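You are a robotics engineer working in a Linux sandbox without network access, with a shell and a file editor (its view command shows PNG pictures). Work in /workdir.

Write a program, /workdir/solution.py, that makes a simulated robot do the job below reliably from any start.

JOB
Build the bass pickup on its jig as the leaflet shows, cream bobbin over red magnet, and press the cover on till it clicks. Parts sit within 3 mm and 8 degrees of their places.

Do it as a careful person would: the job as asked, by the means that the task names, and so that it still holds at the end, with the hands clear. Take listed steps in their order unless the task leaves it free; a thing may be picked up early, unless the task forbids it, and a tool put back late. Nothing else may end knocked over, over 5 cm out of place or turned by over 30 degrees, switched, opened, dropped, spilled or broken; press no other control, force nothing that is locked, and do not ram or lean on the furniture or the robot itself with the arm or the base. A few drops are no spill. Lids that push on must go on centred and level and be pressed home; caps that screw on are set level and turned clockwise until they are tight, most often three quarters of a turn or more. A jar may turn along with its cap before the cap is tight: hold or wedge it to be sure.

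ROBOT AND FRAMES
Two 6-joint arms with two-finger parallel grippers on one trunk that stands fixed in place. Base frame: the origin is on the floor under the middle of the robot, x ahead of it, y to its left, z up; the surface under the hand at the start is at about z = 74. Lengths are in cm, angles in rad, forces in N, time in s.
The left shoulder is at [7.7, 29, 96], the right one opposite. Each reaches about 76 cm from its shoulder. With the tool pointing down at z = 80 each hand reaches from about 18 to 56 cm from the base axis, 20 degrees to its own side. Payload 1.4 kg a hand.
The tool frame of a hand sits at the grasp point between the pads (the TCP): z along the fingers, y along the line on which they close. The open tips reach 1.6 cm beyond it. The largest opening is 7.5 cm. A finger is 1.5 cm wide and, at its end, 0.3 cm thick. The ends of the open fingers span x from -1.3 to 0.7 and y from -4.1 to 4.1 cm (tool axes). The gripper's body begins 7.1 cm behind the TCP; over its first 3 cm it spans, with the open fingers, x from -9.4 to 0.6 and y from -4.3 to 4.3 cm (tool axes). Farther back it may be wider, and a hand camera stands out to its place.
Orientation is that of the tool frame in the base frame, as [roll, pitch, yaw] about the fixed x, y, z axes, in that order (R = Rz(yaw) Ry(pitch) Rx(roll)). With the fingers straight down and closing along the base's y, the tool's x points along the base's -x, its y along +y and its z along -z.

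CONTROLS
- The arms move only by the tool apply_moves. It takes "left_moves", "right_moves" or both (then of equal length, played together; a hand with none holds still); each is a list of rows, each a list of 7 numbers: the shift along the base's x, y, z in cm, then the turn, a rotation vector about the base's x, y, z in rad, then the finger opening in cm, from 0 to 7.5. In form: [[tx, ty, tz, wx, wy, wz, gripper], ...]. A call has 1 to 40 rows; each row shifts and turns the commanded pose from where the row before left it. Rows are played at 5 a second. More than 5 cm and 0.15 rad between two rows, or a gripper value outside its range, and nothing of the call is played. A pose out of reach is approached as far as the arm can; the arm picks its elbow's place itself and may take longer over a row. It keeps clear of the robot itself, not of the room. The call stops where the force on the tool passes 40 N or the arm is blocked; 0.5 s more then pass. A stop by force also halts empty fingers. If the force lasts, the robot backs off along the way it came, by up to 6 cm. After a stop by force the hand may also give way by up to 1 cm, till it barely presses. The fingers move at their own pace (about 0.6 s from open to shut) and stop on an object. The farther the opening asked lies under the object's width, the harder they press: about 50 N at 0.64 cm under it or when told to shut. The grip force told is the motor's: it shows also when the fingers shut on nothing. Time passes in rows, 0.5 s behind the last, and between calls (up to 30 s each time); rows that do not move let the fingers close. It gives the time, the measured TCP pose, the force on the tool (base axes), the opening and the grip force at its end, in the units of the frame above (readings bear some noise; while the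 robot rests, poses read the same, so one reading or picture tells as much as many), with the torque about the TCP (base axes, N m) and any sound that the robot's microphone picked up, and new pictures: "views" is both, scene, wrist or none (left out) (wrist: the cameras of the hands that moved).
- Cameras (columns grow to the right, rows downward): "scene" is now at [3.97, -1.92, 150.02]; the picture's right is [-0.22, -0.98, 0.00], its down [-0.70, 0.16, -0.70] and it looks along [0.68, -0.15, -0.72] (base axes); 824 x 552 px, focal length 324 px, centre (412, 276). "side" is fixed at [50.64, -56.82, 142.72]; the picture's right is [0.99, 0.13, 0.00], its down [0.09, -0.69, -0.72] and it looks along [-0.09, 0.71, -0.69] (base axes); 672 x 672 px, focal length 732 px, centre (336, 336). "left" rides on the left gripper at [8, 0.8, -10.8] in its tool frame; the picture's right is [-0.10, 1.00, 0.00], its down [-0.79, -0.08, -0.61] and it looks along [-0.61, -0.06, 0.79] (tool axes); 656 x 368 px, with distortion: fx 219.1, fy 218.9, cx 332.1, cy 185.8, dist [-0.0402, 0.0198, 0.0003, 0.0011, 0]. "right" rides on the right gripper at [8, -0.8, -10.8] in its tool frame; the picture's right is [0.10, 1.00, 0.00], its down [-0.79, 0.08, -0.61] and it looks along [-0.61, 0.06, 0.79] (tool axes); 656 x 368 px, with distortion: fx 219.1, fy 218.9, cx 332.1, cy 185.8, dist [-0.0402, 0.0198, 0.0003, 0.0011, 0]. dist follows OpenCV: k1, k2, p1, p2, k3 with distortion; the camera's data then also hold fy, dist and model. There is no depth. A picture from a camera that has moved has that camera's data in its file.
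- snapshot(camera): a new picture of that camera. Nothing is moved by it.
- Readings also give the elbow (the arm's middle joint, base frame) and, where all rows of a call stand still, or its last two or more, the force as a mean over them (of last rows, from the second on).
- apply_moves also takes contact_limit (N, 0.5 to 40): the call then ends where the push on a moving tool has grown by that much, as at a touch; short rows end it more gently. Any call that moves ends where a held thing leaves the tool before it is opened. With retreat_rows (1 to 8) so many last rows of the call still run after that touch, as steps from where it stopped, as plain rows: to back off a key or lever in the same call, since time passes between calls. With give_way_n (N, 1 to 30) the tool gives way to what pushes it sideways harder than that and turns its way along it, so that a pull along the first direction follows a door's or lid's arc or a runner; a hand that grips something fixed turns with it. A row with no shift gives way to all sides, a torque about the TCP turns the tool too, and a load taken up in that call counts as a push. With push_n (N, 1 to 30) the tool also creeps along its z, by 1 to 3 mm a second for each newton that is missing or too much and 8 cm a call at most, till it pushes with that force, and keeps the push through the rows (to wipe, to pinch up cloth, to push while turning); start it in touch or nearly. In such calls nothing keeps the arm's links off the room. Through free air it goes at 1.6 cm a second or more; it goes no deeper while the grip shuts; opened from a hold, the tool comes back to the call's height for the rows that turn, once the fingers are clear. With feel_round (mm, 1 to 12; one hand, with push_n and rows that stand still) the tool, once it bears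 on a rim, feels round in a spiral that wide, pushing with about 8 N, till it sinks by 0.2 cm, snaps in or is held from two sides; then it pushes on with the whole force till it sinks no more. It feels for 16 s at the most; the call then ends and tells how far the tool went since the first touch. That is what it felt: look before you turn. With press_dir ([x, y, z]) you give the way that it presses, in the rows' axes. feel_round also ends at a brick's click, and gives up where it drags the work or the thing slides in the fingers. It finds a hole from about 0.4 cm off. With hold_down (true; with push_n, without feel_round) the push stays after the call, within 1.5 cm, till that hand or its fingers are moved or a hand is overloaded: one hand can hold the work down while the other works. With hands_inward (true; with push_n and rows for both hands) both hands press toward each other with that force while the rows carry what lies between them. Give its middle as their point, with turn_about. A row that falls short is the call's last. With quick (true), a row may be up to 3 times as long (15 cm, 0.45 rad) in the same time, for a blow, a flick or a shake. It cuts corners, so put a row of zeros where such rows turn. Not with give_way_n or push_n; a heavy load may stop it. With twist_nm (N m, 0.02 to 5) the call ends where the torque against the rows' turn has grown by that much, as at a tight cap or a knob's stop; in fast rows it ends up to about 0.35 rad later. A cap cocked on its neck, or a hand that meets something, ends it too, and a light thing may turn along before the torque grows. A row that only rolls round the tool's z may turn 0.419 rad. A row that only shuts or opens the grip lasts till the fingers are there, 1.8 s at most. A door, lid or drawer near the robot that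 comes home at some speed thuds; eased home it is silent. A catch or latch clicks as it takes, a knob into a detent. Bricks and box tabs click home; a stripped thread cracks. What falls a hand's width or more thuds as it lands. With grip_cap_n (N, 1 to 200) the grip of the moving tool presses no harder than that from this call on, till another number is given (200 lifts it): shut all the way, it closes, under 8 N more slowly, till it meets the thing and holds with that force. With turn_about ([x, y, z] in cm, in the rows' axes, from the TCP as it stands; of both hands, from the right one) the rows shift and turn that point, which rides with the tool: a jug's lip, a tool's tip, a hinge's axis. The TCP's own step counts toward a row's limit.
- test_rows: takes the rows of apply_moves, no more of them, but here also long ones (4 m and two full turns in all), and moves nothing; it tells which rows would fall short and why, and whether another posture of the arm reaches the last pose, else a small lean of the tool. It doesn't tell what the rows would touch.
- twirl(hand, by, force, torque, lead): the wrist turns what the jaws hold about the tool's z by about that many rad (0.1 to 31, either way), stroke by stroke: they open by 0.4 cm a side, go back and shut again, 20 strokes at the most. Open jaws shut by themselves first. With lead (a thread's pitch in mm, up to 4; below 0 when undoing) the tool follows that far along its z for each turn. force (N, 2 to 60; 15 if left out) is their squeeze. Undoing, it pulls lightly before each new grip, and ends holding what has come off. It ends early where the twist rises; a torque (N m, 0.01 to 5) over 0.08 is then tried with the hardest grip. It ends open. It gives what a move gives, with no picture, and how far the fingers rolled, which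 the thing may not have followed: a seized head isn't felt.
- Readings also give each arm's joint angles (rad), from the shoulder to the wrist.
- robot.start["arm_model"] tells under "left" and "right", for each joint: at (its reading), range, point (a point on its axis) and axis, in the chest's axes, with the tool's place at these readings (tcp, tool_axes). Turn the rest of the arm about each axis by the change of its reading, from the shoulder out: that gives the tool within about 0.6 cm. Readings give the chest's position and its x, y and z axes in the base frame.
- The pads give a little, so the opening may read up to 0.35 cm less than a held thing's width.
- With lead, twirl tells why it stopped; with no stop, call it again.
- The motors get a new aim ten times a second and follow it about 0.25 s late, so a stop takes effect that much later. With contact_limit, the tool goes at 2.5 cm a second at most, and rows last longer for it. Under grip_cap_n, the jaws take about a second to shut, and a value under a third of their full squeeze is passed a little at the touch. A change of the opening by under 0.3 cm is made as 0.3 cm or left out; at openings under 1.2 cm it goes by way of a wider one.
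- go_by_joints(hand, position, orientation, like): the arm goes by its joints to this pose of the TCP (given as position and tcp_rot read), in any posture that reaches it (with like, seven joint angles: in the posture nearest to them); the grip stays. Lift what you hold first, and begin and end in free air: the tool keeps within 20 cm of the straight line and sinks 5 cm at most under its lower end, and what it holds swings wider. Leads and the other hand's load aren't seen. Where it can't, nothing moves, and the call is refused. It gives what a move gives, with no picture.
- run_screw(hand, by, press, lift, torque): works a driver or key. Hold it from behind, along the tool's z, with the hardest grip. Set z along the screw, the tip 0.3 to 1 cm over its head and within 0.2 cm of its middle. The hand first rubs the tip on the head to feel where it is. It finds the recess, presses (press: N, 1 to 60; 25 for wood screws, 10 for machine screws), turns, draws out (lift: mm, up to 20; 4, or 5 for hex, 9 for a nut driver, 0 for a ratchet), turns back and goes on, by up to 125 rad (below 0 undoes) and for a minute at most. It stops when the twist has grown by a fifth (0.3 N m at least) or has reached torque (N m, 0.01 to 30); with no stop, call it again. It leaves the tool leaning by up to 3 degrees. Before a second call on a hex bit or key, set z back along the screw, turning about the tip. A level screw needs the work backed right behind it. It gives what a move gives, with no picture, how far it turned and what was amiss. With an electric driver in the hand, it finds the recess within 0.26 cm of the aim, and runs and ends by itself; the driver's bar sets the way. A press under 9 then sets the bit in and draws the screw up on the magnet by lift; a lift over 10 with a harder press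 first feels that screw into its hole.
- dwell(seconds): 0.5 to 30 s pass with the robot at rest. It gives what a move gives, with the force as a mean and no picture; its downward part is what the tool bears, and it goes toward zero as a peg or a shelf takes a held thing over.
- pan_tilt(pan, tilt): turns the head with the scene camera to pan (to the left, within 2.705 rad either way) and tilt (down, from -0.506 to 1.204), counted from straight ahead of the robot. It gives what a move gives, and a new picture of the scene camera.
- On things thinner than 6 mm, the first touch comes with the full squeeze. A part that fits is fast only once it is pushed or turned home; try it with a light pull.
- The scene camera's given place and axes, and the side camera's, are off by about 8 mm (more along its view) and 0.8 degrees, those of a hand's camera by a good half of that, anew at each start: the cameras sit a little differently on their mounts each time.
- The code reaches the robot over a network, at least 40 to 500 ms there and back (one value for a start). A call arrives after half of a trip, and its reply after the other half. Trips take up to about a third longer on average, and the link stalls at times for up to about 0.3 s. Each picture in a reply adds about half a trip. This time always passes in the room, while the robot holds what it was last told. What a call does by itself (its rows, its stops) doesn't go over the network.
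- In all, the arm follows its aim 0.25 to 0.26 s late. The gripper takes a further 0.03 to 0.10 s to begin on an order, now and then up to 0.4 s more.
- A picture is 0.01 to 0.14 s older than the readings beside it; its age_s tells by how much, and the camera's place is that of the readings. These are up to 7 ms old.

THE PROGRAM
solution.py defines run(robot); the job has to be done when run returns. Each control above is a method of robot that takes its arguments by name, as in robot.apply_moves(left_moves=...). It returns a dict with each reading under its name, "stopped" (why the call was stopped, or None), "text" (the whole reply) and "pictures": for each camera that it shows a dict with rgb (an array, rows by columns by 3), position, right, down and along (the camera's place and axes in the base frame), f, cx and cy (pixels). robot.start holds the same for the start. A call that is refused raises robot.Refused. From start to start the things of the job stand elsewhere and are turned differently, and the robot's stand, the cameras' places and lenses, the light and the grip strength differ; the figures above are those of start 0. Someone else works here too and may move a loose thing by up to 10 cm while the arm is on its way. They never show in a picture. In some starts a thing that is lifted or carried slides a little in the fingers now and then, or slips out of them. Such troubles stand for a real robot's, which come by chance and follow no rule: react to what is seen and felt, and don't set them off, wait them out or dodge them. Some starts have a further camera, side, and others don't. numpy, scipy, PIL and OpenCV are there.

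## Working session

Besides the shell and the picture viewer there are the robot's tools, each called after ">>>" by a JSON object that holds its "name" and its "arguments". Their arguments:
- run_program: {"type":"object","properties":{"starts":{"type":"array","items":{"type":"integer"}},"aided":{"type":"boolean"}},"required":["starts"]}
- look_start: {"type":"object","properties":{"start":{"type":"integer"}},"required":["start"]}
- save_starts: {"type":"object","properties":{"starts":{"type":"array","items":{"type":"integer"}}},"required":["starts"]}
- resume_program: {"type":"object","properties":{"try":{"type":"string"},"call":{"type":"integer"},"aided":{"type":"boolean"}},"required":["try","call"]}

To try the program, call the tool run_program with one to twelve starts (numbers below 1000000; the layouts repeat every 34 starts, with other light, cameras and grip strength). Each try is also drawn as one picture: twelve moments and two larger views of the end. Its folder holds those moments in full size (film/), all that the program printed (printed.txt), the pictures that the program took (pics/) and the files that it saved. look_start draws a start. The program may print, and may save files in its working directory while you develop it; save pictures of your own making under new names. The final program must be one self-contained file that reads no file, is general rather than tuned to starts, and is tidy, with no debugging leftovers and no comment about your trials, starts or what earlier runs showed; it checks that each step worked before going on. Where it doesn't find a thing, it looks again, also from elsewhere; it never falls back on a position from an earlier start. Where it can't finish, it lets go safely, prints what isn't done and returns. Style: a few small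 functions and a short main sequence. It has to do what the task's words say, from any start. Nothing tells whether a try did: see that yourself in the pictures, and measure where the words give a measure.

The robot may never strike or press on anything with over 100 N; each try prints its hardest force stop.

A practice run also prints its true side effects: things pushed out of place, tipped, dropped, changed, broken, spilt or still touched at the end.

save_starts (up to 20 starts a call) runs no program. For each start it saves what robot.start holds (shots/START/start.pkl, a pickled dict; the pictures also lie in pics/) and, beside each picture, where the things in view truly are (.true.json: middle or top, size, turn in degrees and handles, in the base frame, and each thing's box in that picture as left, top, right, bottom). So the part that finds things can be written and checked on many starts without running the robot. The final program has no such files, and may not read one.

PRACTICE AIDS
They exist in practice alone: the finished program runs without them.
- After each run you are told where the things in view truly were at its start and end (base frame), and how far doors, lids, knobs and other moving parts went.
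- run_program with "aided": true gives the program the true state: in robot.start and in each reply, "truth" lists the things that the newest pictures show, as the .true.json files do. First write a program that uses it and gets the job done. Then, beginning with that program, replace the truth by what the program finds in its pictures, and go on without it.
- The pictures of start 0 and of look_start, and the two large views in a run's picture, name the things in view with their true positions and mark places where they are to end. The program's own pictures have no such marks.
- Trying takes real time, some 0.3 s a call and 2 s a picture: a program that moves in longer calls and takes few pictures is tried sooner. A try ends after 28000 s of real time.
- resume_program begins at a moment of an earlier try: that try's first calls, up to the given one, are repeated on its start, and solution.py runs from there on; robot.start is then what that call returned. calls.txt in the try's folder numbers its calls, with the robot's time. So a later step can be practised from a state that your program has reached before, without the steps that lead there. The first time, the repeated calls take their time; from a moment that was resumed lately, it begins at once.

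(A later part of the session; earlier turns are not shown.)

>>> {"name": "run_program", "arguments": {"starts": [212,216,217,218,219,220]}}

```text
start 212: the program ran to its end; ended at 2055 s after 711 calls; force stops 0; side effects: none; picture: runs/045_start212/film.png
truly, at the start (base frame, cm): brass base plate middle [44.0, 14.2, 76.0], turned -90.0 degrees; red bar magnet middle [50.9, 14.2, 75.2], turned -90.0 degrees; cream bobbin middle [39.4, 1.7, 74.6], turned -83.0 degrees; blue bar magnet middle [55.1, 14.2, 75.2], turned -90.0 degrees; black bobbin middle [44.2, -8.2, 74.6], turned -96.0 degrees; pole piece middle [48.6, -14.1, 75.5], turned -90.0 degrees; pole piece middle [48.6, -17.9, 75.5], turned -90.0 degrees; pole piece middle [52.2, -14.1, 75.5], turned -90.0 degrees; pole piece middle [52.2, -17.9, 75.5], turned -90.0 degrees; pole piece middle [55.8, -14.1, 75.5], turned -90.0 degrees; pole piece middle [55.8, -17.9, 75.5], turned -90.0 degrees; pole piece middle [59.4, -14.1, 75.5], turned -90.0 degrees; pole piece middle [59.4, -17.9, 75.5], turned -90.0 degrees; bass pickup cover middle [61.1, 15.2, 75.0], turned -69.0 degrees; thumb nut middle [42.1, 27.9, 89.7], turned -90.0 degrees; rectifier valve middle [42.1, 32.0, 82.6], turned -90.0 degrees
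truly, at the end (base frame, cm): brass base plate middle [53.5, -1.0, 76.8], turned -90.0 degrees; red bar magnet middle [52.4, -1.1, 76.5], turned 90.0 degrees; cream bobbin middle [52.4, -1.0, 77.4], turned -90.0 degrees; blue bar magnet middle [54.6, -1.1, 76.5], turned -90.0 degrees; black bobbin middle [54.6, -1.0, 77.4], turned -90.0 degrees; pole piece middle [54.6, 0.0, 77.7], turned 101.0 degrees; pole piece middle [54.6, 1.9, 77.7], turned -89.0 degrees; pole piece middle [54.6, -3.9, 77.7], turned -87.0 degrees; pole piece middle [54.6, -2.0, 77.7], turned -90.0 degrees; pole piece middle [52.4, -0.1, 77.7], turned 168.0 degrees; pole piece middle [52.4, 1.9, 77.7], turned -88.0 degrees; pole piece middle [52.4, -4.0, 77.7], turned -90.0 degrees; pole piece middle [52.4, -2.0, 77.7], turned -13.0 degrees; bass pickup cover middle [53.5, -1.0, 77.3], turned -90.0 degrees; thumb nut middle [42.1, 27.9, 89.7], turned -90.0 degrees; valve cage middle [42.1, 38.0, 86.0], turned -90.0 degrees
truly, parts that move: amplifier tone knob turns from -135 (shut) to 135 (open) degrees: -135 at the start, -135 to -135 on the way, -135 at the end
pole: injected: the held thing left the tool; trying again
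pole: injected: the held thing left the tool; trying again
pole: injected: the held thing left the tool; trying again
pole: injected: the held thing left the tool; trying again
pole: it is not where it was seen; trying again
cover: it is not in the hand; trying again
The pickup is built and its cover has clicked.

start 216: the program ran to its end; ended at 1376 s after 573 calls; force stops 0; side effects: none; picture: runs/045_start216/film.png
truly, at the start (base frame, cm): brass base plate middle [44.0, 14.2, 76.0], turned -90.0 degrees; red bar magnet middle [51.5, 14.1, 75.2], turned -86.0 degrees; cream bobbin middle [43.6, 0.1, 74.6], turned -69.0 degrees; blue bar magnet middle [55.7, 14.3, 75.2], turned -93.0 degrees; black bobbin middle [40.3, -15.2, 74.6], turned -116.0 degrees; pole piece middle [48.6, -14.1, 75.5], turned -90.0 degrees; pole piece middle [48.6, -17.9, 75.5], turned -90.0 degrees; pole piece middle [52.2, -14.1, 75.5], turned -90.0 degrees; pole piece middle [52.2, -17.9, 75.5], turned -90.0 degrees; pole piece middle [55.8, -14.1, 75.5], turned -90.0 degrees; pole piece middle [55.8, -17.9, 75.5], turned -90.0 degrees; pole piece middle [59.4, -14.1, 75.5], turned -90.0 degrees; pole piece middle [59.4, -17.9, 75.5], turned -90.0 degrees; bass pickup cover middle [61.2, 15.0, 75.0], turned -86.0 degrees; thumb nut middle [42.1, 27.9, 89.7], turned -90.0 degrees; flannel middle [35.5, -53.4, 76.0], its own corners [[31.9, -41.4, 74.2], [35.3, -52.5, 74.1], [46.6, -61.9, 75.8], [30.9, -51.9, 74.2]], 24% lying open
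truly, at the end (base frame, cm): brass base plate middle [53.5, -1.0, 76.8], turned -90.0 degrees; red bar magnet middle [52.4, -1.1, 76.5], turned -90.0 degrees; cream bobbin middle [52.4, -1.0, 77.4], turned -90.0 degrees; blue bar magnet middle [54.6, -1.0, 76.5], turned -90.0 degrees; black bobbin middle [54.6, -1.0, 77.4], turned -90.0 degrees; pole piece middle [54.6, -0.1, 77.7], turned -90.0 degrees; pole piece middle [54.6, 1.9, 77.7], turned -91.0 degrees; pole piece middle [54.6, -3.9, 77.7], turned -90.0 degrees; pole piece middle [54.6, -2.0, 77.7], turned -90.0 degrees; pole piece middle [52.4, -0.1, 77.7], turned 145.0 degrees; pole piece middle [52.4, 1.9, 77.7], turned -90.0 degrees; pole piece middle [52.4, -4.0, 77.7], turned -104.0 degrees; pole piece middle [52.4, -2.0, 77.7], turned -91.0 degrees; bass pickup cover middle [53.5, -1.0, 77.3], turned -90.0 degrees; thumb nut middle [42.1, 27.9, 89.7], turned -90.0 degrees; valve cage middle [42.1, 38.0, 86.0], turned -90.0 degrees
truly, parts that move: amplifier tone knob turns from -135 (shut) to 135 (open) degrees: -135 at the start, -135 to -135 on the way, -135 at the end
red magnet: it is not where it was seen; trying again
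pole: injected: the held thing left the tool; trying again
pole: injected: the held thing left the tool; trying again
pole: injected: the held thing left the tool; trying again
pole: injected: the held thing left the tool; trying again
The pickup is built and its cover has clicked.

start 217: the program ran to its end; ended at 1070 s after 446 calls; force stops 0; side effects: none; picture: runs/045_start217/film.png
truly, at the start (base frame, cm): brass base plate middle [44.0, 14.2, 76.0], turned -90.0 degrees; red bar magnet middle [48.9, 11.9, 74.3], turned -92.0 degrees; cream bobbin middle [42.3, 0.6, 74.6], turned -91.0 degrees; blue bar magnet middle [56.8, 16.7, 74.3], turned -83.0 degrees; black bobbin middle [36.5, 2.0, 74.6], turned -68.0 degrees; pole piece middle [48.6, -14.1, 75.5], turned -90.0 degrees; pole piece middle [48.6, -17.9, 75.5], turned -90.0 degrees; pole piece middle [52.2, -14.1, 75.5], turned -90.0 degrees; pole piece middle [52.2, -17.9, 75.5], turned -90.0 degrees; pole piece middle [55.8, -14.1, 75.5], turned -90.0 degrees; pole piece middle [55.8, -17.9, 75.5], turned -90.0 degrees; pole piece middle [59.4, -14.1, 75.5], turned -90.0 degrees; pole piece middle [59.4, -17.9, 75.5], turned -87.0 degrees; bass pickup cover middle [62.5, 14.9, 75.0], turned -95.0 degrees; thumb nut middle [42.1, 27.9, 89.7], turned -90.0 degrees; flannel middle [35.5, -53.4, 76.0], its own corners [[31.9, -41.4, 74.2], [35.3, -52.5, 74.1], [46.6, -61.9, 75.8], [30.9, -51.9, 74.2]], 24% lying open
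truly, at the end (base frame, cm): brass base plate middle [53.5, -1.0, 76.8], turned -90.0 degrees; red bar magnet middle [52.4, -1.0, 76.5], turned -90.0 degrees; cream bobbin middle [52.4, -1.0, 77.4], turned -90.0 degrees; blue bar magnet middle [54.6, -0.9, 76.5], turned -90.0 degrees; black bobbin middle [54.5, -1.0, 77.4], turned -90.0 degrees; pole piece middle [54.5, 0.0, 77.7], turned -90.0 degrees; pole piece middle [54.6, 1.9, 77.7], turned -90.0 degrees; pole piece middle [54.5, -3.9, 77.7], turned -91.0 degrees; pole piece middle [54.5, -2.0, 77.7], turned -90.0 degrees; pole piece middle [52.4, 0.0, 77.7], turned 165.0 degrees; pole piece middle [52.4, 1.9, 77.7], turned -90.0 degrees; pole piece middle [52.4, -3.9, 77.7], turned -90.0 degrees; pole piece middle [52.4, -2.0, 77.7], turned -87.0 degrees; bass pickup cover middle [53.5, -1.0, 77.3], turned -90.0 degrees; thumb nut middle [42.1, 27.9, 89.7], turned -90.0 degrees; valve cage middle [42.1, 38.0, 86.0], turned -90.0 degrees
truly, parts that move: amplifier tone knob turns from -135 (shut) to 135 (open) degrees: -135 at the start, -135 to -135 on the way, -135 at the end
pole: injected: the held thing left the tool; trying again
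The pickup is built and its cover has clicked.

start 218: the program ran to its end; ended at 1491 s after 621 calls; force stops 0; side effects: none; picture: runs/045_start218/film.png
truly, at the start (base frame, cm): brass base plate middle [44.0, 14.2, 76.0], turned -90.0 degrees; red bar magnet middle [51.2, 14.2, 75.2], turned -89.0 degrees; cream bobbin middle [41.7, 2.2, 74.6], turned -97.0 degrees; blue bar magnet middle [55.5, 14.4, 75.2], turned -89.0 degrees; black bobbin middle [40.2, -13.0, 74.6], turned -75.0 degrees; pole piece middle [48.6, -14.1, 75.5], turned -90.0 degrees; pole piece middle [48.6, -17.9, 75.5], turned -90.0 degrees; pole piece middle [52.2, -14.1, 75.5], turned -90.0 degrees; pole piece middle [52.2, -17.9, 75.5], turned -90.0 degrees; pole piece middle [55.8, -14.1, 75.5], turned -90.0 degrees; pole piece middle [55.8, -17.9, 75.5], turned -90.0 degrees; pole piece middle [59.4, -14.1, 75.5], turned -90.0 degrees; pole piece middle [59.4, -17.9, 75.5], turned -84.0 degrees; bass pickup cover middle [65.9, 6.6, 75.0], turned -68.0 degrees; thumb nut middle [42.1, 48.1, 89.7], turned -90.0 degrees; valve cage middle [42.1, 38.0, 86.0], turned -90.0 degrees
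truly, at the end (base frame, cm): brass base plate middle [53.5, -1.0, 76.8], turned -90.0 degrees; red bar magnet middle [52.4, -1.0, 76.5], turned 90.0 degrees; cream bobbin middle [52.3, -1.0, 77.4], turned -90.0 degrees; blue bar magnet middle [54.6, -1.0, 76.5], turned -90.0 degrees; black bobbin middle [54.6, -1.0, 77.4], turned -90.0 degrees; pole piece middle [54.6, -0.1, 77.7], turned -91.0 degrees; pole piece middle [54.6, 1.9, 77.7], turned -90.0 degrees; pole piece middle [54.6, -4.0, 77.7], turned -90.0 degrees; pole piece middle [54.6, -2.0, 77.7], turned -90.0 degrees; pole piece middle [52.4, -0.1, 77.7], turned -91.0 degrees; pole piece middle [52.4, 1.9, 77.7], turned -159.0 degrees; pole piece middle [52.3, -4.0, 77.7], turned -147.0 degrees; pole piece middle [52.3, -2.0, 77.7], turned -80.0 degrees; bass pickup cover middle [53.5, -1.0, 77.3], turned -90.0 degrees; thumb nut middle [42.1, 27.9, 89.7], turned -90.0 degrees; valve cage middle [42.1, 38.0, 86.0], turned -90.0 degrees
truly, parts that move: amplifier tone knob turns from -135 (shut) to 135 (open) degrees: -135 at the start, -135 to -135 on the way, -135 at the end
black bobbin: it is not where it was seen; trying again
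pole: injected: the held thing left the tool; trying again
pole: injected: the held thing left the tool; trying again
pole: injected: the held thing left the tool; trying again
pole: injected: the held thing left the tool; trying again
pole: injected: the held thing left the tool; trying again
pole: injected: the held thing left the tool; trying again
pole: injected: the held thing left the tool; trying again
The pickup is built and its cover has clicked.

start 219: the program ran to its end; ended at 1419 s after 505 calls; force stops 0; side effects: none; picture: runs/045_start219/film.png
truly, at the start (base frame, cm): brass base plate middle [44.0, 14.2, 76.0], turned -90.0 degrees; red bar magnet middle [50.4, 18.0, 75.0], turned -98.0 degrees; cream bobbin middle [45.3, 1.1, 74.6], turned -95.0 degrees; blue bar magnet middle [55.1, 14.2, 75.2], turned -90.0 degrees; black bobbin middle [35.0, 1.4, 74.6], turned -58.0 degrees; pole piece middle [48.6, -14.1, 75.5], turned -90.0 degrees; pole piece middle [48.6, -17.9, 75.5], turned -90.0 degrees; pole piece middle [52.2, -14.1, 75.5], turned -90.0 degrees; pole piece middle [52.2, -17.9, 75.5], turned -90.0 degrees; pole piece middle [55.8, -14.1, 75.5], turned -90.0 degrees; pole piece middle [55.8, -17.9, 75.5], turned -90.0 degrees; pole piece middle [59.4, -14.1, 75.5], turned -90.0 degrees; pole piece middle [59.4, -17.9, 75.5], turned -90.0 degrees; bass pickup cover middle [64.5, 5.4, 75.0], turned -76.0 degrees; thumb nut middle [42.1, 27.9, 89.7], turned -90.0 degrees; flannel middle [35.5, -53.4, 76.0], its own corners [[31.9, -41.4, 74.2], [35.3, -52.5, 74.1], [46.6, -61.9, 75.8], [30.9, -51.9, 74.2]], 24% lying open
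truly, at the end (base frame, cm): brass base plate middle [53.5, -1.0, 76.8], turned -90.0 degrees; red bar magnet middle [52.4, -1.1, 76.5], turned 89.0 degrees; cream bobbin middle [52.3, -1.0, 77.4], turned -90.0 degrees; blue bar magnet middle [54.6, -1.0, 76.5], turned -90.0 degrees; black bobbin middle [54.5, -1.0, 77.4], turned -90.0 degrees; pole piece middle [54.6, 0.0, 77.7], turned -90.0 degrees; pole piece middle [54.6, 1.9, 77.7], turned -91.0 degrees; pole piece middle [54.6, -3.9, 77.7], turned -90.0 degrees; pole piece middle [54.6, -2.0, 77.7], turned -128.0 degrees; pole piece middle [52.4, 0.0, 77.7], turned 169.0 degrees; pole piece middle [52.4, 1.9, 77.7], turned -89.0 degrees; pole piece middle [52.3, -3.9, 77.7], turned -90.0 degrees; pole piece middle [52.3, -2.0, 77.7], turned -91.0 degrees; bass pickup cover middle [53.5, -1.0, 77.3], turned -90.0 degrees; thumb nut middle [42.1, 27.9, 89.7], turned -90.0 degrees; valve cage middle [42.1, 38.0, 86.0], turned -90.0 degrees
truly, parts that move: amplifier tone knob turns from -135 (shut) to 135 (open) degrees: -135 at the start, -135 to -135 on the way, -135 at the end
pole: injected: the held thing left the tool; trying again
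pole: injected: the held thing left the tool; trying again
pole: injected: the held thing left the tool; trying again
The pickup is built and its cover has clicked.

start 220: the program ran to its end; ended at 1643 s after 648 calls; force stops 0; side effects: none; picture: runs/045_start220/film.png
truly, at the start (base frame, cm): brass base plate middle [44.0, 14.2, 76.0], turned -90.0 degrees; red bar magnet middle [50.9, 14.2, 75.2], turned -90.0 degrees; cream bobbin middle [43.4, 2.0, 74.6], turned -68.0 degrees; blue bar magnet middle [55.8, 15.2, 75.1], turned -74.0 degrees; black bobbin middle [39.9, -10.0, 74.6], turned -69.0 degrees; pole piece middle [48.6, -14.1, 75.5], turned -95.0 degrees; pole piece middle [48.6, -17.9, 75.5], turned -90.0 degrees; pole piece middle [52.2, -14.1, 75.5], turned -90.0 degrees; pole piece middle [52.2, -17.9, 75.5], turned -90.0 degrees; pole piece middle [55.8, -14.1, 75.5], turned -90.0 degrees; pole piece middle [55.8, -17.9, 75.5], turned -90.0 degrees; pole piece middle [59.4, -14.1, 75.5], turned -90.0 degrees; pole piece middle [59.4, -17.9, 75.5], turned -90.0 degrees; bass pickup cover middle [61.6, 12.7, 75.0], turned -89.0 degrees; thumb nut middle [42.1, 27.9, 89.7], turned -90.0 degrees; rectifier valve middle [42.1, 32.0, 82.6], turned -90.0 degrees
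truly, at the end (base frame, cm): brass base plate middle [53.5, -1.0, 76.8], turned -90.0 degrees; red bar magnet middle [52.3, -0.9, 76.5], turned 90.0 degrees; cream bobbin middle [52.4, -1.0, 77.4], turned -89.0 degrees; blue bar magnet middle [54.6, -1.1, 76.5], turned -90.0 degrees; black bobbin middle [54.5, -1.0, 77.4], turned -90.0 degrees; pole piece middle [54.6, -0.1, 77.7], turned -98.0 degrees; pole piece middle [54.5, 1.9, 77.7], turned -92.0 degrees; pole piece middle [54.6, -3.9, 77.7], turned -91.0 degrees; pole piece middle [54.6, -2.0, 77.7], turned -11.0 degrees; pole piece middle [52.4, -0.1, 77.7], turned -98.0 degrees; pole piece middle [52.4, 1.9, 77.7], turned -171.0 degrees; pole piece middle [52.4, -4.0, 77.7], turned -90.0 degrees; pole piece middle [52.4, -2.0, 77.7], turned 147.0 degrees; bass pickup cover middle [53.5, -1.0, 77.3], turned -89.0 degrees; thumb nut middle [42.1, 27.9, 89.7], turned -90.0 degrees; valve cage middle [42.1, 38.0, 86.0], turned -90.0 degrees
truly, parts that move: amplifier tone knob turns from -135 (shut) to 135 (open) degrees: -135 at the start, -135 to -135 on the way, -135 at the end
pole: injected: the held thing left the tool; trying again
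pole: injected: the held thing left the tool; trying again
pole: injected: the held thing left the tool; trying again
pole: injected: the held thing left the tool; trying again
pole: injected: the held thing left the tool; trying again
The pickup is built and its cover has clicked.
```

```bash
cd /workdir && cat src/*.py > solution.py && python3 -m py_compile solution.py && awk 'length>120{print FILENAME": "FNR}' solution.py; python3 -m pyflakes solution.py 2>&1 | head; diff /tmp/solution_036.py solution.py; cp solution.py /tmp/solution_046.py; cp -r src /tmp/src_046; md5sum solution.py; grep -E "press" runs/045_start*/trace.txt | cut -c10-120
```

```text
python3.13: No module named pyflakes
981a982,989
>     def seek_pole(self, pole):
>         """Find a pole in a survey; if it doesn't show, add sights of the place where it was last."""
>         hand, sights = self.hands[1], self.survey(pole)
>         if self.spot_pole(pole, sights):
>             return True
>         views = [self.viewpoint(hand, pole, aside) for aside in (0, RNG.uniform(-7, 7))]
>         return self.spot_pole(pole, sights + [self.look_from(hand, T, pole) for cost, T in views if cost < np.inf])
> 
986c994
<         elif not self.spot_pole(pole, self.survey(pole)):
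---
>         elif not self.seek_pole(pole):
1182a1191,1196
> def confirm(bench, hand, part, cov):
>     """Measure the part anew. It may be hidden from this hand, all or in part, if it is found there again and again."""
>     if not bench.look(hand, part, cov) and part.match > 0 and len(part.missed) < 5:
>         raise Mishap("it is not where it was seen")
> 
> 
1189,1190c1203
<     if not bench.look(hand, part, doubt(0.2, 0.2, 0.08, 0.4, 0.4, 1.5)):
<         raise Mishap("it is not where it was seen")
---
>     confirm(bench, hand, part, doubt(0.2, 0.2, 0.08, 0.4, 0.4, 1.5))
1192,1193c1205
<     if not bench.look(hand, part, doubt(0.12, 0.12, 0.06, 0.3, 0.3, 1)):
<         raise Mishap("it is not where it was seen")
---
>     confirm(bench, hand, part, doubt(0.12, 0.12, 0.06, 0.3, 0.3, 1))
1298c1310
< def press(bench, part, force, along=0.0):
---
> def press(bench, part, force, spot=(0, 0)):
1300c1312
<     top = part.pose @ pose((along, 0, part.size[2] / 2 + 0.1))
---
>     top = part.pose @ pose((*spot, part.size[2] / 2 + 0.1))
1341c1353
<     for attempt in range(16):
---
>     for attempt in range(20):
1381c1393
<     """Press the cover on till it clicks: in the middle, else toward its ends."""
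---
>     """Level the cover by a light push near each long edge, as it may hang aslant, and press it on till it clicks."""
1384c1396
<     for along in (0, 2, -2, 0):
---
>     for along in (0, 0, 2, -2, 0):
1386c1398,1399
<             press(bench, cover, 30, along)
---
>             for force, across in (4, 1.5), (4, -1.5), (30, 0):
>                 press(bench, cover, force, (along, across))
7599a4a7a7c55ebbe42467273c87b704  solution.py
start212/trace.txt:[688 2010s] press cover (False, ('l', 5.9, 3.2))
start212/trace.txt:[694 2024s] press cover (False, ('l', 5.2, 3.5))
start212/trace.txt:[709 2049s] press cover (True, ('l', 23.9, 10.9))
start216/trace.txt:[551 1339s] press cover (False, ('l', 6.3, 3.4))
start216/trace.txt:[557 1350s] press cover (False, ('l', 6.6, 3.7))
start216/trace.txt:[571 1370s] press cover (True, ('l', 21.4, 10.6))
start217/trace.txt:[423 1032s] press cover (False, ('l', 4.9, 3.3))
start217/trace.txt:[429 1044s] press cover (False, ('l', 4.9, 3.6))
start217/trace.txt:[444 1064s] press cover (True, ('l', 20.5, 11.0))
start218/trace.txt:[599 1454s] press cover (False, ('l', 4.6, 3.2))
start218/trace.txt:[605 1466s] press cover (False, ('l', 5.6, 3.7))
start218/trace.txt:[619 1485s] press cover (True, ('l', 21.8, 10.6))
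start219/trace.txt:[482 1373s] press cover (False, ('l', 6.6, 3.1))
start219/trace.txt:[488 1387s] press cover (False, ('l', 4.2, 3.5))
start219/trace.txt:[503 1412s] press cover (True, ('l', 22.3, 10.8))
start220/trace.txt:[623 1600s] press cover (False, ('l', 5.4, 3.3))
start220/trace.txt:[629 1612s] press cover (False, ('l', 5.2, 3.6))
start220/trace.txt:[646 1637s] press cover (True, ('l', 24.0, 12.1))
```

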